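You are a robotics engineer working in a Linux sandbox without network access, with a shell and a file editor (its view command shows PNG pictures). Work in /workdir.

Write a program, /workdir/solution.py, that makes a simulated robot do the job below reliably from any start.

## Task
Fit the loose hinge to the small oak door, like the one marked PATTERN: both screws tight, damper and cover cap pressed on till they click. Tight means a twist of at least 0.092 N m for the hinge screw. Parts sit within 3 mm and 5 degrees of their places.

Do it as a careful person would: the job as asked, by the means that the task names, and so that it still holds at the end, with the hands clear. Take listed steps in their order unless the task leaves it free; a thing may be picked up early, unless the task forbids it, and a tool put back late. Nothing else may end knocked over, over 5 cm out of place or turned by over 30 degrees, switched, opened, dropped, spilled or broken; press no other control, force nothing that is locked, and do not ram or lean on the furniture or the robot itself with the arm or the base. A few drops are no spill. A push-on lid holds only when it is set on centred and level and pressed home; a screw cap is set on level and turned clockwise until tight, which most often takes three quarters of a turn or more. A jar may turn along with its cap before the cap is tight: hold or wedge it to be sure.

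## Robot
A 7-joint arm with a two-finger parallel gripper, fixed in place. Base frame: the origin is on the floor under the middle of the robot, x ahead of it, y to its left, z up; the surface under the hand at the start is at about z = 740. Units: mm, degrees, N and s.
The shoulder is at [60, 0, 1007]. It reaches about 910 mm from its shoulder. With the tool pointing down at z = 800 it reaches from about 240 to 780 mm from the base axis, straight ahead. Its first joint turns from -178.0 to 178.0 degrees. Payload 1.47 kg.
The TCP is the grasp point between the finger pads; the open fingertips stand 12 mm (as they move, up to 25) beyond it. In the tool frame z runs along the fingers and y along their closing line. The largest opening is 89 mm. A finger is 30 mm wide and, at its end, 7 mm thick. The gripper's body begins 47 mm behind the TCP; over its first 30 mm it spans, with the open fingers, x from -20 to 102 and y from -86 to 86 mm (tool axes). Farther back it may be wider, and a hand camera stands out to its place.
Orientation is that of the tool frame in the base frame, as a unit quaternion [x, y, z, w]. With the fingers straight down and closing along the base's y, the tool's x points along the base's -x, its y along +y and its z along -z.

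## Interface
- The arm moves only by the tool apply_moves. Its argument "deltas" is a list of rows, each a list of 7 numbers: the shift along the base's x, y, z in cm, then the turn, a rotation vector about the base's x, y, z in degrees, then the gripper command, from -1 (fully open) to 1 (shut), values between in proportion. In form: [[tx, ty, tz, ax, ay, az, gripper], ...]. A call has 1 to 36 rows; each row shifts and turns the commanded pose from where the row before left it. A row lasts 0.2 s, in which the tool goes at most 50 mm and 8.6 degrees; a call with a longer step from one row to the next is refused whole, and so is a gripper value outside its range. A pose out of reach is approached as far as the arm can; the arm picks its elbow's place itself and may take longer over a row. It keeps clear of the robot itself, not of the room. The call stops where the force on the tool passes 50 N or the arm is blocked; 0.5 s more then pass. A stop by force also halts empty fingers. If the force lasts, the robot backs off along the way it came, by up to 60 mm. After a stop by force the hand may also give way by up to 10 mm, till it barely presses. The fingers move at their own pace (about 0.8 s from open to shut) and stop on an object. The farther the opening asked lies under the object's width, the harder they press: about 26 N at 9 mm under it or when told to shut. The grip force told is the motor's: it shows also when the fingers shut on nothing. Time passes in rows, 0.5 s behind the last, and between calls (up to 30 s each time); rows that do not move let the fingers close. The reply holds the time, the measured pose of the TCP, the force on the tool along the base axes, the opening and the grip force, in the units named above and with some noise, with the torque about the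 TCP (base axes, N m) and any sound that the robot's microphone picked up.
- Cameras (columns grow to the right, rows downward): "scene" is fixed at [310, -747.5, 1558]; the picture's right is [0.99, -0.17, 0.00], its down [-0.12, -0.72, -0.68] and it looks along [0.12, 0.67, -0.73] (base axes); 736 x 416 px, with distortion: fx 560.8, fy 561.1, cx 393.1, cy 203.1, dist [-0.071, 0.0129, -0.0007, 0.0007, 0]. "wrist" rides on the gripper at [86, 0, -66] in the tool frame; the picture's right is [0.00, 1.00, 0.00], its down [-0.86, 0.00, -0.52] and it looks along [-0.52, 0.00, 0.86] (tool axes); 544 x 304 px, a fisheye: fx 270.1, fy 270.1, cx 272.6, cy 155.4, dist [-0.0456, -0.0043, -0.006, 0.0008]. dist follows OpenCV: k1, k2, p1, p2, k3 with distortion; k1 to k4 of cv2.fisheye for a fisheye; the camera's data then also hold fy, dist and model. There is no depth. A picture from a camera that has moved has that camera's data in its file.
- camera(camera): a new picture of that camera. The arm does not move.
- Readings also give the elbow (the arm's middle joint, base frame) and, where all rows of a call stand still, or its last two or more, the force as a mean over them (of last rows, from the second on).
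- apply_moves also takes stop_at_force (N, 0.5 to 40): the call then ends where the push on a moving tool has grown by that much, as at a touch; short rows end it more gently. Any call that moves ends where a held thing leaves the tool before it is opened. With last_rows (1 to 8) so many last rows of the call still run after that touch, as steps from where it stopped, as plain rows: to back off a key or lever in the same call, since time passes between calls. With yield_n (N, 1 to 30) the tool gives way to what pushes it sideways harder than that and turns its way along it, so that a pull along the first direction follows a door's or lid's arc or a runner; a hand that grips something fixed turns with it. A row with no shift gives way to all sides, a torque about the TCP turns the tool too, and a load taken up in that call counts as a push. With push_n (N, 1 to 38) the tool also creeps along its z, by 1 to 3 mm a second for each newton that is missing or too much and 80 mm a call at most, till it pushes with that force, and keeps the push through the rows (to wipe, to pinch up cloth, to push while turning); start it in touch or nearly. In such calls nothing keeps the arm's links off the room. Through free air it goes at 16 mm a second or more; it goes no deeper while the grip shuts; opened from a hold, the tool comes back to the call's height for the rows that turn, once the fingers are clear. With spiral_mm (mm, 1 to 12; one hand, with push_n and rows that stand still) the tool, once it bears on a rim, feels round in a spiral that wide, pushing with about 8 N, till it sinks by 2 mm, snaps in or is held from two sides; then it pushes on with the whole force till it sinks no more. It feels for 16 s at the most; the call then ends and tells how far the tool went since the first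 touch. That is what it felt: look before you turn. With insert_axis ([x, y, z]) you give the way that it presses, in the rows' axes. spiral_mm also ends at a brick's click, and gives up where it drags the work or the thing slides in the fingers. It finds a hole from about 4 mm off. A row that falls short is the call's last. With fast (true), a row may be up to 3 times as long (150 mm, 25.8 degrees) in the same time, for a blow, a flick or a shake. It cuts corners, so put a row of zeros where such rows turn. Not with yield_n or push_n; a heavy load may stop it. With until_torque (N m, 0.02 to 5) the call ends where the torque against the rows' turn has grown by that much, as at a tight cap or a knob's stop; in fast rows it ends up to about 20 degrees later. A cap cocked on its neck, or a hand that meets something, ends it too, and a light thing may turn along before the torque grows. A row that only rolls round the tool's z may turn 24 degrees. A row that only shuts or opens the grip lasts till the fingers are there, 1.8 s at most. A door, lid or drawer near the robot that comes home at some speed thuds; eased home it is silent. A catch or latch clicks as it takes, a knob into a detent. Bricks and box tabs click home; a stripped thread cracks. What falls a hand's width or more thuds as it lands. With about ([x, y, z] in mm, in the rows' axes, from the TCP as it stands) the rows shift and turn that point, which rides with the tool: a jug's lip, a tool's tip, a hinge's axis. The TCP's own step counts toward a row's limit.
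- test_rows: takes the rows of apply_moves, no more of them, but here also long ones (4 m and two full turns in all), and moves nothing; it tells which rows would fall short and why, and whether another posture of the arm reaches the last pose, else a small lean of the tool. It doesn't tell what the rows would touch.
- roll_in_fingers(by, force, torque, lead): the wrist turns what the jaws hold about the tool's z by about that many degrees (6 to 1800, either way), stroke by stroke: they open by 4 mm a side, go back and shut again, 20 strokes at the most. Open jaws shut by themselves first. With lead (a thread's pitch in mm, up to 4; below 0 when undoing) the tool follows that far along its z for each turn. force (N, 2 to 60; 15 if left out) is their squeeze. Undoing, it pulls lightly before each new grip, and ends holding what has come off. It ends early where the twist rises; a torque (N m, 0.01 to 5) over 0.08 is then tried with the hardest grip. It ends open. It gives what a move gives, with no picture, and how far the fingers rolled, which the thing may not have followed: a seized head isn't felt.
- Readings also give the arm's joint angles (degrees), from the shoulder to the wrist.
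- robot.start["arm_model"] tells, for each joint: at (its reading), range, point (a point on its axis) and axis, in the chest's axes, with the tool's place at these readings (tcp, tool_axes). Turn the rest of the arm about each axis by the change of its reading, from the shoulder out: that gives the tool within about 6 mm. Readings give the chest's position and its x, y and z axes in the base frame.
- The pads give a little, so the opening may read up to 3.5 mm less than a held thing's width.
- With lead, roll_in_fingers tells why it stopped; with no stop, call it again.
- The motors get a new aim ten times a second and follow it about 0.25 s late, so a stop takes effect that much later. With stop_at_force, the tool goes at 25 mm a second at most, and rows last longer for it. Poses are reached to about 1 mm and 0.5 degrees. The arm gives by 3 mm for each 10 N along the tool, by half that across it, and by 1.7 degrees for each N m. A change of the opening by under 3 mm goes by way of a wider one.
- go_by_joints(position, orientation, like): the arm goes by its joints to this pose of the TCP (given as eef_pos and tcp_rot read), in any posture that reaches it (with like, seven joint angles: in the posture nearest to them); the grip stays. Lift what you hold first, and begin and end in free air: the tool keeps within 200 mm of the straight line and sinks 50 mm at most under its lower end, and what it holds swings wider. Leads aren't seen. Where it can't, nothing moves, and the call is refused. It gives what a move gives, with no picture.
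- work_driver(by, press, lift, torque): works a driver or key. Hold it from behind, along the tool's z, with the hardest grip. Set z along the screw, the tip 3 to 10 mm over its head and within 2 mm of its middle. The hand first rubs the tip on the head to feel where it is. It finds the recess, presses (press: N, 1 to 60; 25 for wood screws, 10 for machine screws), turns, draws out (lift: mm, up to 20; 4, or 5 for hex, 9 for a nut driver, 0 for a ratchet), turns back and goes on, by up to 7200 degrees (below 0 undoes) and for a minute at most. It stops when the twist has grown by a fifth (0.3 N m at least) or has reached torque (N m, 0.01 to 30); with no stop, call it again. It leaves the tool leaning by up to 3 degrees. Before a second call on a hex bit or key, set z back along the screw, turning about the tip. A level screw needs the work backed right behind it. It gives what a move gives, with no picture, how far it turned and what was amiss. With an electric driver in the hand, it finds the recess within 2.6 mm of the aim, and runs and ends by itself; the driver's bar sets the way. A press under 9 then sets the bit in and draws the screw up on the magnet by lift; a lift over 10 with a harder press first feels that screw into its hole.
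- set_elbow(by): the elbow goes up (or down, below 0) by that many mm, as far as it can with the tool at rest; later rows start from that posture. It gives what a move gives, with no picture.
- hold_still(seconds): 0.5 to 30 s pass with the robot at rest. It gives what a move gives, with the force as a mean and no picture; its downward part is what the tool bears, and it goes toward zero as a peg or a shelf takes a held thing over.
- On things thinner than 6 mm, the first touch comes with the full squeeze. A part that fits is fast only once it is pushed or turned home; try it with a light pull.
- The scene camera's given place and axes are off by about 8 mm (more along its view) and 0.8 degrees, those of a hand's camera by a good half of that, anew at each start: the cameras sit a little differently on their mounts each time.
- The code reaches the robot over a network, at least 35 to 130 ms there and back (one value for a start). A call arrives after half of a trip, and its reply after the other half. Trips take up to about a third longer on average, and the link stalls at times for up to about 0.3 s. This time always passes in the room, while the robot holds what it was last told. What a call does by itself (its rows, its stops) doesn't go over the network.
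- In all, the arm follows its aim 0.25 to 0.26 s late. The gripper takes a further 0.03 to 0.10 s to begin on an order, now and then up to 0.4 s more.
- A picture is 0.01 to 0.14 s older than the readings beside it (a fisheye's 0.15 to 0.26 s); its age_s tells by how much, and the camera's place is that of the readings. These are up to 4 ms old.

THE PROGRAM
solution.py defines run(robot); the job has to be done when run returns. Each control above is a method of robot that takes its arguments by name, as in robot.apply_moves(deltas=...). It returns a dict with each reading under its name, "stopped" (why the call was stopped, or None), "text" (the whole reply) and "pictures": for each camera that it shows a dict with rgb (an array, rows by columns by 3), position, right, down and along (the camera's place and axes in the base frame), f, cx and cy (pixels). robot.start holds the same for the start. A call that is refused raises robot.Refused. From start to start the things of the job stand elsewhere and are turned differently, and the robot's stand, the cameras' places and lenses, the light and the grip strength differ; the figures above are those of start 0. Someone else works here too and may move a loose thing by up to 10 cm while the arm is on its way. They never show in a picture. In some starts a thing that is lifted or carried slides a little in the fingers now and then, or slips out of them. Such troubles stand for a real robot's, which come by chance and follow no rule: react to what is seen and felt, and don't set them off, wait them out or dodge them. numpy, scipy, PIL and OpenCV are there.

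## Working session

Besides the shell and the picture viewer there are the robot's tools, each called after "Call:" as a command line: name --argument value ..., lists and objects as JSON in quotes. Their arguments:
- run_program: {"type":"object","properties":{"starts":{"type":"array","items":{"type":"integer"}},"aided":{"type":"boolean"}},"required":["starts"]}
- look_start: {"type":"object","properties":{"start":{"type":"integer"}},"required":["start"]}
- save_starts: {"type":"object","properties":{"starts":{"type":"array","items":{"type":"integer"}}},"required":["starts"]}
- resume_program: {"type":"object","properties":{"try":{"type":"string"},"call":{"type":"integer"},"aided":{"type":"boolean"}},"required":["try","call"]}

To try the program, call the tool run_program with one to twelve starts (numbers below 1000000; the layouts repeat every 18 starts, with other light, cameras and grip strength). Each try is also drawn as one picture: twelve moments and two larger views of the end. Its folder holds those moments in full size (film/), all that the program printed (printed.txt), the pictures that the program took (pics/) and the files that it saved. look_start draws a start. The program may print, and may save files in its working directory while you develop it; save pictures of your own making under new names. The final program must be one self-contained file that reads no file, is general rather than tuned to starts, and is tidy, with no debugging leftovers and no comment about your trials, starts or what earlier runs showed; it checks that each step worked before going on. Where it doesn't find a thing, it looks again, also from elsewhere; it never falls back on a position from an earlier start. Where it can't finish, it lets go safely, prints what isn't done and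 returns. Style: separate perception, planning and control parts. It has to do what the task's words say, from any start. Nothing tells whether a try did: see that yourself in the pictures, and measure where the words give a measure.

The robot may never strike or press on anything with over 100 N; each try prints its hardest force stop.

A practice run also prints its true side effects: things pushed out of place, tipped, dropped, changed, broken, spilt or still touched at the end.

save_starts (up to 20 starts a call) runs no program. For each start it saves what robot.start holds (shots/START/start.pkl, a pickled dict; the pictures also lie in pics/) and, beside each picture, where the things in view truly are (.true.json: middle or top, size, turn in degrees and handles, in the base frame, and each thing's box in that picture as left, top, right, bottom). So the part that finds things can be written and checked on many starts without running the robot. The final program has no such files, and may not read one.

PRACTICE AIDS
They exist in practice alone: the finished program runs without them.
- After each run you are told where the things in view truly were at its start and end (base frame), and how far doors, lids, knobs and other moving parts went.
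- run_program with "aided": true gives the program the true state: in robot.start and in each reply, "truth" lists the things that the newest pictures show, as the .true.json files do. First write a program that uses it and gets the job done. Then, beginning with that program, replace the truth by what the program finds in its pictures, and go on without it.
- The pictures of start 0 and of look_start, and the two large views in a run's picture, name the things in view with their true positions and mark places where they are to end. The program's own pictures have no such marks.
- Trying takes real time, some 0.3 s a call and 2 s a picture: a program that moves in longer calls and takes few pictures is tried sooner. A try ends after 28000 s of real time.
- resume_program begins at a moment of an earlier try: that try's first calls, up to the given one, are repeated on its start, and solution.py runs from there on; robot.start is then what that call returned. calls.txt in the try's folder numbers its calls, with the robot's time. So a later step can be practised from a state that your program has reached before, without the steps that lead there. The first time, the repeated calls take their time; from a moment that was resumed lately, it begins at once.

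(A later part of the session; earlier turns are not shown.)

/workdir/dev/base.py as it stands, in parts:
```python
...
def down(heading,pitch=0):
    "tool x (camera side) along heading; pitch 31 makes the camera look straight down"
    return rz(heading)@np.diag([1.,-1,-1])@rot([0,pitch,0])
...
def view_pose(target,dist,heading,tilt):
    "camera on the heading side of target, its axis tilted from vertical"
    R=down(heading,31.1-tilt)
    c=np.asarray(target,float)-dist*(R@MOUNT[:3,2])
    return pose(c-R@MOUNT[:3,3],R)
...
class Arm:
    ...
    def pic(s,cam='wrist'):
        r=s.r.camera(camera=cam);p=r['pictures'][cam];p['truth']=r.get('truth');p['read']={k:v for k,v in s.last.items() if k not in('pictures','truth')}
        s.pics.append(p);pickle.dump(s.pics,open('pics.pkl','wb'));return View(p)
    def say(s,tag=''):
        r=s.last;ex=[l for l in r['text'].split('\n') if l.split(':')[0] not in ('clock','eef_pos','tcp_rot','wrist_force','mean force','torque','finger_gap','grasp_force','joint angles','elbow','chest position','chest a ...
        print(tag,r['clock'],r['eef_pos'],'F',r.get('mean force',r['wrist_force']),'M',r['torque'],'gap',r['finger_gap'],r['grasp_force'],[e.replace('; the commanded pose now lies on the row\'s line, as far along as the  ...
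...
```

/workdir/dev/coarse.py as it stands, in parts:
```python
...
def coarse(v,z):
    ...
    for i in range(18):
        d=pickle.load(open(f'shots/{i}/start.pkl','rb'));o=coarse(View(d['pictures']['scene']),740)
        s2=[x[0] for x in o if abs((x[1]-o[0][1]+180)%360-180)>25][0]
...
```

View /workdir/pics/a.png

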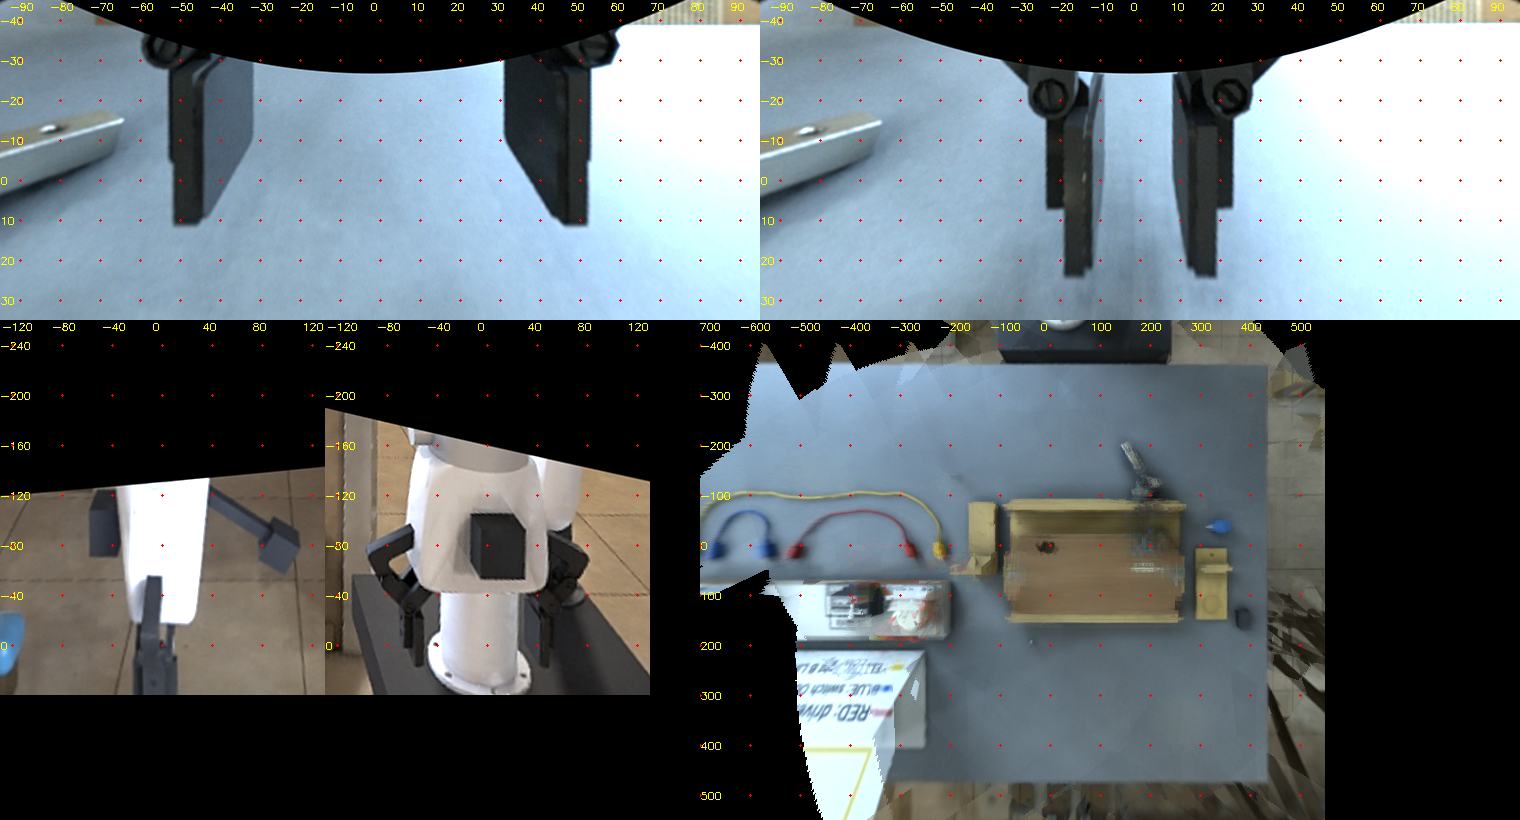

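```bash
mkdir -p /workdir/src; cd /workdir; cat > src/00_head.py <<'E'
"""Fit a cup hinge to a door: seat it, drive both screws tight, clip on the damper and the cover cap.

The file has five parts: geometry, shapes of the things, perception, planning, and control with the job itself.
Lengths are in mm, angles in degrees, poses are 4 x 4 matrices in the base frame unless named otherwise.
"""
import itertools
from dataclasses import dataclass

import cv2
import numpy as np
from scipy.spatial.transform import Rotation

# ======================================================================================================================
# Geometry
# ======================================================================================================================

X, Y, Z = np.eye(3)


def rot(vector):
    return Rotation.from_rotvec(np.asarray(vector, float), degrees=True).as_matrix()


def rotvec(matrix):
    return Rotation.from_matrix(matrix).as_rotvec(degrees=True)


def pose(position=(0, 0, 0), rotation=np.eye(3)):
    result = np.eye(4)
    result[:3, :3], result[:3, 3] = rotation, position
    return result


def shift(x=0.0, y=0.0, z=0.0):
    return pose((x, y, z))


def turn(x=0.0, y=0.0, z=0.0):
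    return pose(rotation=rot((x, y, z)))


def inverse(frame):
    return pose(-frame[:3, :3].T @ frame[:3, 3], frame[:3, :3].T)


def apply(frame, points):
    return np.asarray(points, float) @ frame[:3, :3].T + frame[:3, 3]


def norm(vectors):
    return np.linalg.norm(vectors, axis=-1)


def unit(vectors):
    return vectors / (norm(vectors)[..., None] + 1e-12)


def wrap(angle):
    return (angle + 180) % 360 - 180


def bearing(vector):
    return np.degrees(np.arctan2(vector[..., 1], vector[..., 0]))


def angle_between(a, b):
    return np.degrees(np.arccos(np.clip(unit(a) @ unit(b), -1, 1)))


def distance(frame, other):
    return norm(frame[:3, 3] - other[:3, 3])


def hand_down(heading, pitch=0.0):
    """Tool orientation with the fingers down and the camera's side towards heading; pitch swings the tips that way."""
    return rot(heading * Z) @ np.diag([1.0, -1, -1]) @ rot(pitch * Y)


def heading_of(tool):
    """The heading of a tool pose (or of many) that points roughly down."""
    return np.degrees(np.arctan2(tool[..., 0, 1] + tool[..., 1, 0], tool[..., 0, 0] - tool[..., 1, 1]))


def lattice(*axes):
    return np.stack(np.meshgrid(*axes, indexing="ij"), -1).astype(float)


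class Trouble(Exception):
    """A step did not work."""


E
cat > src/30_kin.py <<'E'
# ======================================================================================================================
# Planning
# ======================================================================================================================

class Kinematics:
    """Elbow-up postures of the arm, from the joint axes that the robot reports."""

    def __init__(self, start):
        model, chest = start["arm_model"], np.array(start["chest position"])
        self.home = np.array(model["at"])
        self.limits = np.array(model["range"]) + [6, -6]
        self.points = np.array(model["point"]) + chest
        self.axes = unit(np.array(model["axis"]))
        self.tool = pose(np.array(model["tcp"]) + chest, rot(rotvec(np.array(model["tool_axes"]).T)))
        self.shoulder = self.points[0]

    def azimuth(self, position):
        return bearing(np.asarray(position) - self.shoulder)

    def _forward(self, angles):
        rotation, offset = np.tile(np.eye(3), (len(angles), 1, 1)), np.zeros((len(angles), 3))
        points, axes = [], []
        for point, axis, change in zip(self.points, self.axes, (angles - self.home).T):
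            points.append(rotation @ point + offset)
            axes.append(rotation @ axis)
            rotation = rotation @ rot(change[:, None] * axis)
            offset = points[-1] - rotation @ point
        return (rotation @ self.tool[:3, 3] + offset, rotation @ self.tool[:3, :3],
                np.stack(points, 1), np.stack(axes, 1))

    def solve(self, tools):
        """Joint angles for each tool pose, and whether they reach it."""
        tools = np.asarray(tools)
        azimuth = self.azimuth(tools[:, :3, 3] - 200 * tools[:, :3, 2])
        angles = np.tile([0.0, 20, 0, 100, 0, 60, 0], (len(tools), 1))
        angles[:, 0], angles[:, 6] = azimuth, wrap(azimuth - heading_of(tools))
        freedom = np.array([1, 1, 0.4, 1, 1, 1, 1])
        for _ in range(50):
            position, rotation, points, axes = self._forward(angles)
            error = np.c_[(tools[:, :3, 3] - position) / 300,
                          np.radians(rotvec(tools[:, :3, :3] @ rotation.transpose(0, 2, 1)))]
            reached = np.abs(error).max(1) < 1e-3
            if reached.all():
                break
            jacobian = np.concatenate([np.cross(axes, position[:, None] - points) / 300, axes], 2) * freedom[:, None]
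            pull = np.linalg.solve(jacobian.transpose(0, 2, 1) @ jacobian + 2e-3 * np.eye(6), error[..., None])
            step = np.degrees(jacobian @ pull)[..., 0] * freedom
            step /= np.maximum(1, np.abs(step).max(1, keepdims=True) / 20)
            angles = np.clip(angles + step, *self.limits.T)
        stretch = norm(points[:, 4] - self.shoulder)
        full = norm(self.points[3] - self.shoulder) + norm(self.points[4] - self.points[3])
        return angles, reached & (stretch < full - 6)

    def reaches(self, tools):
        return self.solve(tools)[1]

    def sweep(self, start, end):
        """Tool poses on a way round the shoulder that keeps the last joint off its stops; start is left out."""
        def coordinates(tool):
            offset, heading = tool[:3, 3] - self.shoulder, heading_of(tool)
            lean = rotvec(tool[:3, :3] @ hand_down(heading).T)
            return np.r_[bearing(offset), norm(offset[:2]), offset[2], wrap(heading - bearing(offset)), lean]

        first, last = coordinates(start), coordinates(end)
        change = last - first
        count = int(max(distance(start, end) / 18, (abs(change[0] + change[3]) + norm(change[4:])) / 7)) + 1
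        return [pose(self.shoulder + rot(c[0] * Z) @ [c[1], 0, c[2]], rot(c[4:]) @ hand_down(c[0] + c[3]))
                for c in np.linspace(first, last, count + 1)[1:]]


E
cat > dev/collect.py <<'E'
import pickle
exec(open('/workdir/src/00_head.py').read());exec(open('/workdir/src/30_kin.py').read())
from base import view_pose, View as V0
from coarse import coarse
def run(robot):
    kin=Kinematics(robot.start);pics=[];truth={}
    B=coarse(V0(robot.start['pictures']['scene']),740)[0][2];az=kin.azimuth(apply(B,[30,90,0]))
    st={'g':-1.0}
    def rows(path):
        R=[];c=st['aim']
        for T in path:
            d=T[:3,3]-c[:3,3];w=rotvec(T[:3,:3]@c[:3,:3].T);n=int(max(norm(d)/45,norm(w)/8.4))+1
            R+=[[*map(float,d/n/10),*map(float,w/n),st['g']]]*n;c=T
        R+=[[0]*6+[st['g']]]*2
        for i in range(0,len(R),36):
            st['r']=r=robot.apply_moves(deltas=R[i:i+36])
            if r['stopped'] or 'out of reach' in r['text']:
                print('BAD',r['stopped'],[l for l in r['text'].split('\n') if 'reach' in l],r['joint angles']);c=pose(r['eef_pos'],Rotation.from_quat(r['tcp_rot']).as_matrix());break
        st['aim']=c
    def go(T,h):
        a=st['aim'];u=shift(z=max(0,h-a[2,3]))@a;rows([u]+kin.sweep(u,shift(z=max(0,h-T[2,3]))@T)+[T])
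    def pic(tag):
        r=robot.camera(camera='wrist');p=r['pictures']['wrist'];p['truth']=r['truth'];p['tag']=tag;p['read']={k:v for k,v in st['r'].items() if k not in('pictures','truth')};pics.append(p)
        return [t for t in r['truth'] if 'hinge' in t['name'] or 'damper' in t['name']]
    Vs=[view_pose(apply(B,t),d,az+h,tl) for t,d,h,tl in [((30,90,20),350,140,25),((30,120,20),350,70,30),((30,60,20),330,0,0),((30,60,20),350,-90,30)]]
    for x,y in [(-190,-170),(-190,90),(-190,330),(20,350),(220,320),(220,60),(120,-150)]:
        t=apply(B,[x,y,0])
        for k in range(12):
            T=view_pose(t,340 if y<0 else 300,kin.azimuth(t),5)
            if kin.reaches([T,shift(z=max(0,960-T[2,3]))@T]).all(): Vs.append(T);break
            d=unit((t-kin.shoulder)*[1,1,0]);t=t+d*(25 if norm((t-kin.shoulder)[:2])<500 else -25)
    T=Vs[0];st['r']=robot.go_by_joints(position=T[:3,3].tolist(),orientation=Rotation.from_matrix(T[:3,:3]).as_quat().tolist(),like=kin.solve([T])[0][0].tolist());st['aim']=T
    for T in Vs:
        go(T,960)
        for t in pic('survey'): truth[t['name'],tuple(t['centre']) if 'screw' in t['name'] else 0]=t
    drv=apply(B,[36,-130,0]);st['g']=0.1
    def close(c,name,first=True):
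        seen=[]
        for h,tl,d in [(0,8,190),(75,35,175),(-75,35,175),(0,31,160),(140,35,175)]:
            T=view_pose(c,d,kin.azimuth(c)+h,tl)
            if norm((c-drv)[:2])<170: T=view_pose(c,310,kin.azimuth(c)+h,tl);T=shift(z=max(0,955-T[2,3]))@T
            if not kin.reaches([T]).all(): print('unreach',name,h);continue
            if first:
                M=pose(kin.shoulder*[1,1,0]+rot(kin.azimuth(c)*Z)@[min(620,max(380,norm((c-kin.shoulder)[:2]))),0,960],hand_down(kin.azimuth(c),10))
                a=st['aim'];A=pose(kin.shoulder*[1,1,0]+rot(kin.azimuth(a[:3,3])*Z)@[min(620,max(380,norm((a[:3,3]-kin.shoulder)[:2]))),0,960],hand_down(kin.azimuth(a[:3,3]),10))
                go(A,0);go(M,0)
            go(T,0);first=False;seen=pic(name)
        return seen
    close(apply(B,[0,0,30])+B[:3,1]*55,'hole')
    for t in sorted(truth.values(),key=lambda t:['loose','hinge s','clip','hinge c'].index([k for k in ['loose','hinge s','clip','hinge c'] if t['name'].startswith(k)][0])):
        seen=close(np.array(t['centre']),t['name'])
        for s in seen:
            if s['name']==t['name'] and min(norm(np.subtract(s['centre'],o['centre'])) for o in truth.values())>8:
                print('MOVED',s['name'],t['centre'],s['centre'],s['tilt']);truth[s['name'],'m']=s;close(np.array(s['centre']),s['name'])
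    pickle.dump(pics,open('pics.pkl','wb'));print(len(pics),st['r']['joint angles'])
E
cat > solution.py <<'E'
import sys; sys.path.insert(0,'/workdir/dev')
from collect import run
E
```

```text
(no output)
```

Call:
run_program --starts '[2,13]' --aided true

```text
start 2: the program ran to its end; ended at 211 s after 83 calls; force stops 0; side effects: none; picture: runs/017_start2/film.png
truly, at the start (base frame, mm): loose cup hinge middle [690.0, 367.0, 762.0], turned -65.0 degrees; hinge screw middle [442.0, 134.0, 748.0], turned -41.0 degrees; hinge screw middle [716.0, -67.0, 743.0], turned -15.0 degrees; clip-on damper middle [480.0, 366.0, 750.0], turned -15.0 degrees; hinge cover cap middle [556.0, 391.0, 746.0], turned -169.0 degrees; orange cross screwdriver middle [639.0, -105.0, 833.0], turned 0.0 degrees; yellow plug middle [696.0, -71.0, 746.0], turned 155.0 degrees; red plug middle [613.0, -250.0, 746.0], turned -135.0 degrees; red link lead middle [555.0, -362.0, 743.0]
truly, at the end (base frame, mm): loose cup hinge middle [690.0, 367.0, 762.0], turned -65.0 degrees; hinge screw middle [442.0, 134.0, 748.0], turned -41.0 degrees; hinge screw middle [716.0, -67.0, 743.0], turned -15.0 degrees; clip-on damper middle [480.0, 366.0, 750.0], turned -15.0 degrees; hinge cover cap middle [556.0, 391.0, 746.0], turned -169.0 degrees
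unreach loose cup hinge 75
unreach loose cup hinge -75
unreach loose cup hinge 0
unreach hinge screw 75
unreach hinge screw -75
unreach hinge screw 0
35 [10.5, 42.2, 37.9, 88.9, -32.4, 56.7, -120.3]

start 13: the program ran to its end; ended at 250 s after 95 calls; force stops 0; side effects: none; picture: runs/017_start13/film.png
truly, at the start (base frame, mm): loose cup hinge middle [631.0, 17.0, 755.0], turned -38.0 degrees; hinge screw middle [454.0, -476.0, 748.0], turned -156.0 degrees; clip-on damper middle [529.0, -11.0, 750.0], turned 73.0 degrees; hinge cover cap middle [417.0, -149.0, 746.0], turned -116.0 degrees; orange cross screwdriver middle [639.0, -455.0, 833.0], turned 0.0 degrees
truly, at the end (base frame, mm): loose cup hinge middle [631.0, 17.0, 755.0], turned -38.0 degrees; hinge screw middle [454.0, -476.0, 748.0], turned -156.0 degrees; clip-on damper middle [529.0, -11.0, 750.0], turned 73.0 degrees; hinge cover cap middle [417.0, -149.0, 746.0], turned -116.0 degrees; orange cross screwdriver middle [639.0, -455.0, 833.0], turned 0.0 degrees
41 [-30.2, -6.0, 10.3, 149.0, -2.8, 34.0, -135.2]
```

```bash
cd /workdir && ls && ls runs src dev && cat src/00_head.py src/30_kin.py && cat dev/base.py
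```

```text
Th.npy
dev
hm.npz
mont.py
ov.py
pics
pl.py
runs
shots
solution.py
src
start0
t.py
dev:
__pycache__
base.py
coarse.py
collect.py
sfm.py

runs:
002_start0
003_start16
004_start16
005_start16
006_start16
007_start16
008_start16
009_start16
010_start16
011_start16
012_start16
013_start16
014_start16
015_start16
016_start16
017_start13
017_start2

src:
00_head.py
30_kin.py
"""Fit a cup hinge to a door: seat it, drive both screws tight, clip on the damper and the cover cap.

The file has five parts: geometry, shapes of the things, perception, planning, and control with the job itself.
Lengths are in mm, angles in degrees, poses are 4 x 4 matrices in the base frame unless named otherwise.
"""
import itertools
from dataclasses import dataclass

import cv2
import numpy as np
from scipy.spatial.transform import Rotation

# ======================================================================================================================
# Geometry
# ======================================================================================================================

X, Y, Z = np.eye(3)


def rot(vector):
    return Rotation.from_rotvec(np.asarray(vector, float), degrees=True).as_matrix()


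def rotvec(matrix):
    return Rotation.from_matrix(matrix).as_rotvec(degrees=True)


def pose(position=(0, 0, 0), rotation=np.eye(3)):
    result = np.eye(4)
    result[:3, :3], result[:3, 3] = rotation, position
    return result


def shift(x=0.0, y=0.0, z=0.0):
    return pose((x, y, z))


def turn(x=0.0, y=0.0, z=0.0):
    return pose(rotation=rot((x, y, z)))


def inverse(frame):
    return pose(-frame[:3, :3].T @ frame[:3, 3], frame[:3, :3].T)


def apply(frame, points):
    return np.asarray(points, float) @ frame[:3, :3].T + frame[:3, 3]


def norm(vectors):
    return np.linalg.norm(vectors, axis=-1)


def unit(vectors):
    return vectors / (norm(vectors)[..., None] + 1e-12)


def wrap(angle):
    return (angle + 180) % 360 - 180


def bearing(vector):
    return np.degrees(np.arctan2(vector[..., 1], vector[..., 0]))


def angle_between(a, b):
    return np.degrees(np.arccos(np.clip(unit(a) @ unit(b), -1, 1)))


def distance(frame, other):
    return norm(frame[:3, 3] - other[:3, 3])


def hand_down(heading, pitch=0.0):
    """Tool orientation with the fingers down and the camera's side towards heading; pitch swings the tips that way."""
    return rot(heading * Z) @ np.diag([1.0, -1, -1]) @ rot(pitch * Y)


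def heading_of(tool):
    """The heading of a tool pose (or of many) that points roughly down."""
    return np.degrees(np.arctan2(tool[..., 0, 1] + tool[..., 1, 0], tool[..., 0, 0] - tool[..., 1, 1]))


def lattice(*axes):
    return np.stack(np.meshgrid(*axes, indexing="ij"), -1).astype(float)


class Trouble(Exception):
    """A step did not work."""


# ======================================================================================================================
# Planning
# ======================================================================================================================

class Kinematics:
    """Elbow-up postures of the arm, from the joint axes that the robot reports."""

    def __init__(self, start):
        model, chest = start["arm_model"], np.array(start["chest position"])
        self.home = np.array(model["at"])
        self.limits = np.array(model["range"]) + [6, -6]
        self.points = np.array(model["point"]) + chest
        self.axes = unit(np.array(model["axis"]))
        self.tool = pose(np.array(model["tcp"]) + chest, rot(rotvec(np.array(model["tool_axes"]).T)))
        self.shoulder = self.points[0]

    def azimuth(self, position):
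        return bearing(np.asarray(position) - self.shoulder)

    def _forward(self, angles):
        rotation, offset = np.tile(np.eye(3), (len(angles), 1, 1)), np.zeros((len(angles), 3))
        points, axes = [], []
        for point, axis, change in zip(self.points, self.axes, (angles - self.home).T):
            points.append(rotation @ point + offset)
            axes.append(rotation @ axis)
            rotation = rotation @ rot(change[:, None] * axis)
            offset = points[-1] - rotation @ point
        return (rotation @ self.tool[:3, 3] + offset, rotation @ self.tool[:3, :3],
                np.stack(points, 1), np.stack(axes, 1))

    def solve(self, tools):
        """Joint angles for each tool pose, and whether they reach it."""
        tools = np.asarray(tools)
        azimuth = self.azimuth(tools[:, :3, 3] - 200 * tools[:, :3, 2])
        angles = np.tile([0.0, 20, 0, 100, 0, 60, 0], (len(tools), 1))
        angles[:, 0], angles[:, 6] = azimuth, wrap(azimuth - heading_of(tools))
        freedom = np.array([1, 1, 0.4, 1, 1, 1, 1])
        for _ in range(50):
            position, rotation, points, axes = self._forward(angles)
            error = np.c_[(tools[:, :3, 3] - position) / 300,
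                          np.radians(rotvec(tools[:, :3, :3] @ rotation.transpose(0, 2, 1)))]
            reached = np.abs(error).max(1) < 1e-3
            if reached.all():
                break
            jacobian = np.concatenate([np.cross(axes, position[:, None] - points) / 300, axes], 2) * freedom[:, None]
            pull = np.linalg.solve(jacobian.transpose(0, 2, 1) @ jacobian + 2e-3 * np.eye(6), error[..., None])
            step = np.degrees(jacobian @ pull)[..., 0] * freedom
            step /= np.maximum(1, np.abs(step).max(1, keepdims=True) / 20)
            angles = np.clip(angles + step, *self.limits.T)
        stretch = norm(points[:, 4] - self.shoulder)
        full = norm(self.points[3] - self.shoulder) + norm(self.points[4] - self.points[3])
        return angles, reached & (stretch < full - 6)

    def reaches(self, tools):
        return self.solve(tools)[1]

    def sweep(self, start, end):
        """Tool poses on a way round the shoulder that keeps the last joint off its stops; start is left out."""
        def coordinates(tool):
            offset, heading = tool[:3, 3] - self.shoulder, heading_of(tool)
            lean = rotvec(tool[:3, :3] @ hand_down(heading).T)
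            return np.r_[bearing(offset), norm(offset[:2]), offset[2], wrap(heading - bearing(offset)), lean]

        first, last = coordinates(start), coordinates(end)
        change = last - first
        count = int(max(distance(start, end) / 18, (abs(change[0] + change[3]) + norm(change[4:])) / 7)) + 1
        return [pose(self.shoulder + rot(c[0] * Z) @ [c[1], 0, c[2]], rot(c[4:]) @ hand_down(c[0] + c[3]))
                for c in np.linspace(first, last, count + 1)[1:]]


import numpy as np, cv2, pickle, time
from scipy.spatial.transform import Rotation as Rot
from scipy.optimize import least_squares
np.set_printoptions(precision=2,suppress=True,linewidth=200)
def rot(v): return Rot.from_rotvec(np.asarray(v,float),degrees=True).as_matrix()
def rotvec(R): return Rot.from_matrix(R).as_rotvec(degrees=True)
def rz(a): return rot([0,0,a])
def pose(p=(0,0,0),R=None):
    T=np.eye(4);T[:3,3]=p
    if R is not None: T[:3,:3]=R
    return T
def inv(T): return pose(-T[:3,:3].T@T[:3,3],T[:3,:3].T)
def apply(T,P): return np.asarray(P,float)@T[:3,:3].T+T[:3,3]
def twist(x): return pose(x[:3],rot(x[3:6]))
def down(heading,pitch=0):
    "tool x (camera side) along heading; pitch 31 makes the camera look straight down"
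    return rz(heading)@np.diag([1.,-1,-1])@rot([0,pitch,0])
a_=np.radians(31.1)
MOUNT=pose([86,0,-66],np.array([[0,1,0],[-np.cos(a_),0,-np.sin(a_)],[-np.sin(a_),0,np.cos(a_)]]).T)
def view_pose(target,dist,heading,tilt):
    "camera on the heading side of target, its axis tilted from vertical"
    R=down(heading,31.1-tilt)
    c=np.asarray(target,float)-dist*(R@MOUNT[:3,2])
    return pose(c-R@MOUNT[:3,3],R)
class View:
    def __init__(s,p):
        s.rgb=p['rgb'];s.T=pose(p['position'],Rot.from_matrix(np.array([p['right'],p['down'],p['along']]).T).as_matrix())
        s.f=np.array([p['f'],p.get('fy',p['f'])]);s.c=np.array([p['cx'],p['cy']]);s.d=np.array(p['dist']);s.fish=p['model']=='fisheye'
        s.T0=s.T.copy()
    def proj_cam(s,Q):
        k=s.d
        if s.fish:
            r=np.hypot(Q[...,0],Q[...,1])+1e-9;th=np.arctan2(r,Q[...,2]);t2=th*th
            g=th*(1+t2*(k[0]+t2*(k[1]+t2*(k[2]+t2*k[3]))))/r
            return Q[...,:2]*g[...,None]*s.f+s.c
        x=Q[...,0]/Q[...,2];y=Q[...,1]/Q[...,2];r2=x*x+y*y;g=1+r2*(k[0]+r2*(k[1]+r2*k[4]))
        return np.stack([x*g+2*k[2]*x*y+k[3]*(r2+2*x*x),y*g+k[2]*(r2+2*y*y)+2*k[3]*x*y],-1)*s.f+s.c
    def proj(s,P): return s.proj_cam((np.asarray(P,float)-s.T[:3,3])@s.T[:3,:3])
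    def rays(s,uv):
        K=np.array([[s.f[0],0,s.c[0]],[0,s.f[1],s.c[1]],[0,0,1]]);uv=np.asarray(uv,float)
        u=(cv2.fisheye.undistortPoints if s.fish else cv2.undistortPoints)(uv.reshape(-1,1,2),K,s.d).reshape(-1,2)
        d=np.c_[u,np.ones(len(u))];d/=np.linalg.norm(d,axis=1)[:,None]
        return (d@s.T[:3,:3].T).reshape(uv.shape[:-1]+(3,))
    def hit(s,uv,z):
        d=s.rays(uv);return s.T[:3,3]+d*((z-s.T[2,3])/d[...,2])[...,None]
    def sample(s,P,img=None,interp=cv2.INTER_CUBIC):
        uv=s.proj(P).astype(np.float32)
        return cv2.remap(s.rgb if img is None else img,uv[...,0],uv[...,1],interp)
class Kin:
    def __init__(s,start):
        m=start['arm_model'];c=np.array(start['chest position'])
        s.q0=np.array(m['at']);s.P=np.array(m['point'])+c;s.A=np.array(m['axis']);s.A/=np.linalg.norm(s.A,axis=1)[:,None]
        s.T=pose(np.array(m['tcp'])+c,Rot.from_matrix(np.array(m['tool_axes']).T).as_matrix());s.lim=np.array(m['range'])
    def fk(s,q):
        T=np.eye(4);P=[];A=[];Rs=rot(s.A*(q-s.q0)[:,None])
        for p,a,R in zip(s.P,s.A,Rs):
            P.append(apply(T,p));A.append(T[:3,:3]@a);T=T@pose(p-R@p,R)
        return T@s.T,np.array(P),np.array(A)
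    def ik(s,T,q=None):
        w=apply(T,[0,0,-200]);az=np.degrees(np.arctan2(w[1],w[0]-60))
        hd=np.degrees(np.arctan2(T[0,1]+T[1,0],T[0,0]-T[1,1]))
        if q is None: q=np.array([az,20,0,100,0,60,(az-hd+180)%360-180.])
        q=np.array(q,float)
        for it in range(80):
            F,P,A=s.fk(q);e=np.r_[(T[:3,3]-F[:3,3])/300,np.radians(rotvec(T[:3,:3]@F[:3,:3].T))]
            if np.abs(e).max()<1e-3: return q
            J=np.r_[np.cross(A,F[:3,3]-P).T/300,A.T]*[1,1,.3,1,1,1,1]
            dq=np.degrees(J.T@np.linalg.solve(J@J.T+1e-3*np.eye(6),e))*[1,1,.3,1,1,1,1]
            q=np.clip(q+dq*min(1,20/np.abs(dq).max()),s.lim[:,0]+3,s.lim[:,1]-3)
        return None
class Arm:
    def __init__(s,robot):
        s.r=robot;s.last=robot.start;s.g=-1;s.pics=[]
        if 'arm_model' in robot.start: s.kin=Kin(robot.start)
        else: s.kin=Kin(pickle.load(open('/workdir/shots/0/start.pkl','rb')))
        if 'eef_pos' not in s.last: s.last=robot.hold_still(seconds=0.5)
        s.cmd=s.T
    @property
    def T(s): return pose(s.last['eef_pos'],Rot.from_quat(s.last['tcp_rot']).as_matrix())
    def rows(s,rows,**k):
        s.last=s.r.apply_moves(deltas=[[float(x) for x in r] for r in rows],**k)
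        p0=s.cmd[:3,3].copy()
        for r in rows: s.cmd=pose(s.cmd[:3,3]+10*np.array(r[:3]),rot(r[3:6])@s.cmd[:3,:3])
        d=s.cmd[:3,3]-p0
        if 'spiral_mm' in k or 'about' in k: s.cmd=s.T
        elif 'push_n' in k: z=s.cmd[:3,2];s.cmd[:3,3]+=z*(z@(s.T[:3,3]-s.cmd[:3,3]-0.3*np.array(s.last['wrist_force'])))
        elif s.last['stopped']:
            if np.linalg.norm(d)>3: s.cmd[:3,3]=p0+d*(d@(s.T[:3,3]-p0))/(d@d)
            else: s.cmd=s.T
        return s.last
    def by(s,d,w=(0,0,0),step=40,still=0,**k):
        d=np.array(d,float);w=np.array(w,float)
        n=int(max(1,np.ceil(np.linalg.norm(d)/step),np.ceil(np.linalg.norm(w)/8)))
        return s.rows([[*(d/n/10),*(w/n),s.g]]*n+[[0]*6+[s.g]]*still,**k)
    def line(s,T,**k):
        C=s.cmd;return s.by(T[:3,3]-C[:3,3],rotvec(T[:3,:3]@C[:3,:3].T),**k)
    def fine(s,T,n=3):
        s.line(T)
        for i in range(12):
            e=T[:3,3]-s.T[:3,3]
            if np.abs(e).max()<0.45: break
            s.rows([[*(e/10),0,0,0,s.g],[*(-e/10),0,0,0,s.g]])
        print('fine',i,e)
    def jump(s,T):
        q=s.kin.ik(T)
        if q is None: print('no ik',T[:3,3]);return False
        try: s.last=s.r.go_by_joints(position=T[:3,3].tolist(),orientation=Rot.from_matrix(T[:3,:3]).as_quat().tolist(),like=q.tolist())
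        except s.r.Refused as e: print('refused',e);return False
        s.cmd=T.copy();return True
    def grip(s,mm):
        s.g=float(np.clip(1-2*mm/89,-1,1));return s.rows([[0]*6+[s.g]])
    def pic(s,cam='wrist'):
        r=s.r.camera(camera=cam);p=r['pictures'][cam];p['truth']=r.get('truth');p['read']={k:v for k,v in s.last.items() if k not in('pictures','truth')}
        s.pics.append(p);pickle.dump(s.pics,open('pics.pkl','wb'));return View(p)
    def say(s,tag=''):
        r=s.last;ex=[l for l in r['text'].split('\n') if l.split(':')[0] not in ('clock','eef_pos','tcp_rot','wrist_force','mean force','torque','finger_gap','grasp_force','joint angles','elbow','chest position','chest axes',"joints allow a turn about the tool's z of")]
        print(tag,r['clock'],r['eef_pos'],'F',r.get('mean force',r['wrist_force']),'M',r['torque'],'gap',r['finger_gap'],r['grasp_force'],[e.replace('; the commanded pose now lies on the row\'s line, as far along as the tool got','').replace('the force on the tool changed by as much as was asked','force') for e in ex])
B16=np.array([-1.4,.35,-.3])
def W(T): return pose(-B16)@T
def tr(a,n):
    for t in a.pics[-1]['truth']:
        if n in t['name']: print('   ',t['name'],t['centre'],t['yaw'],t['tilt'],t['foot_top_z'])
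```

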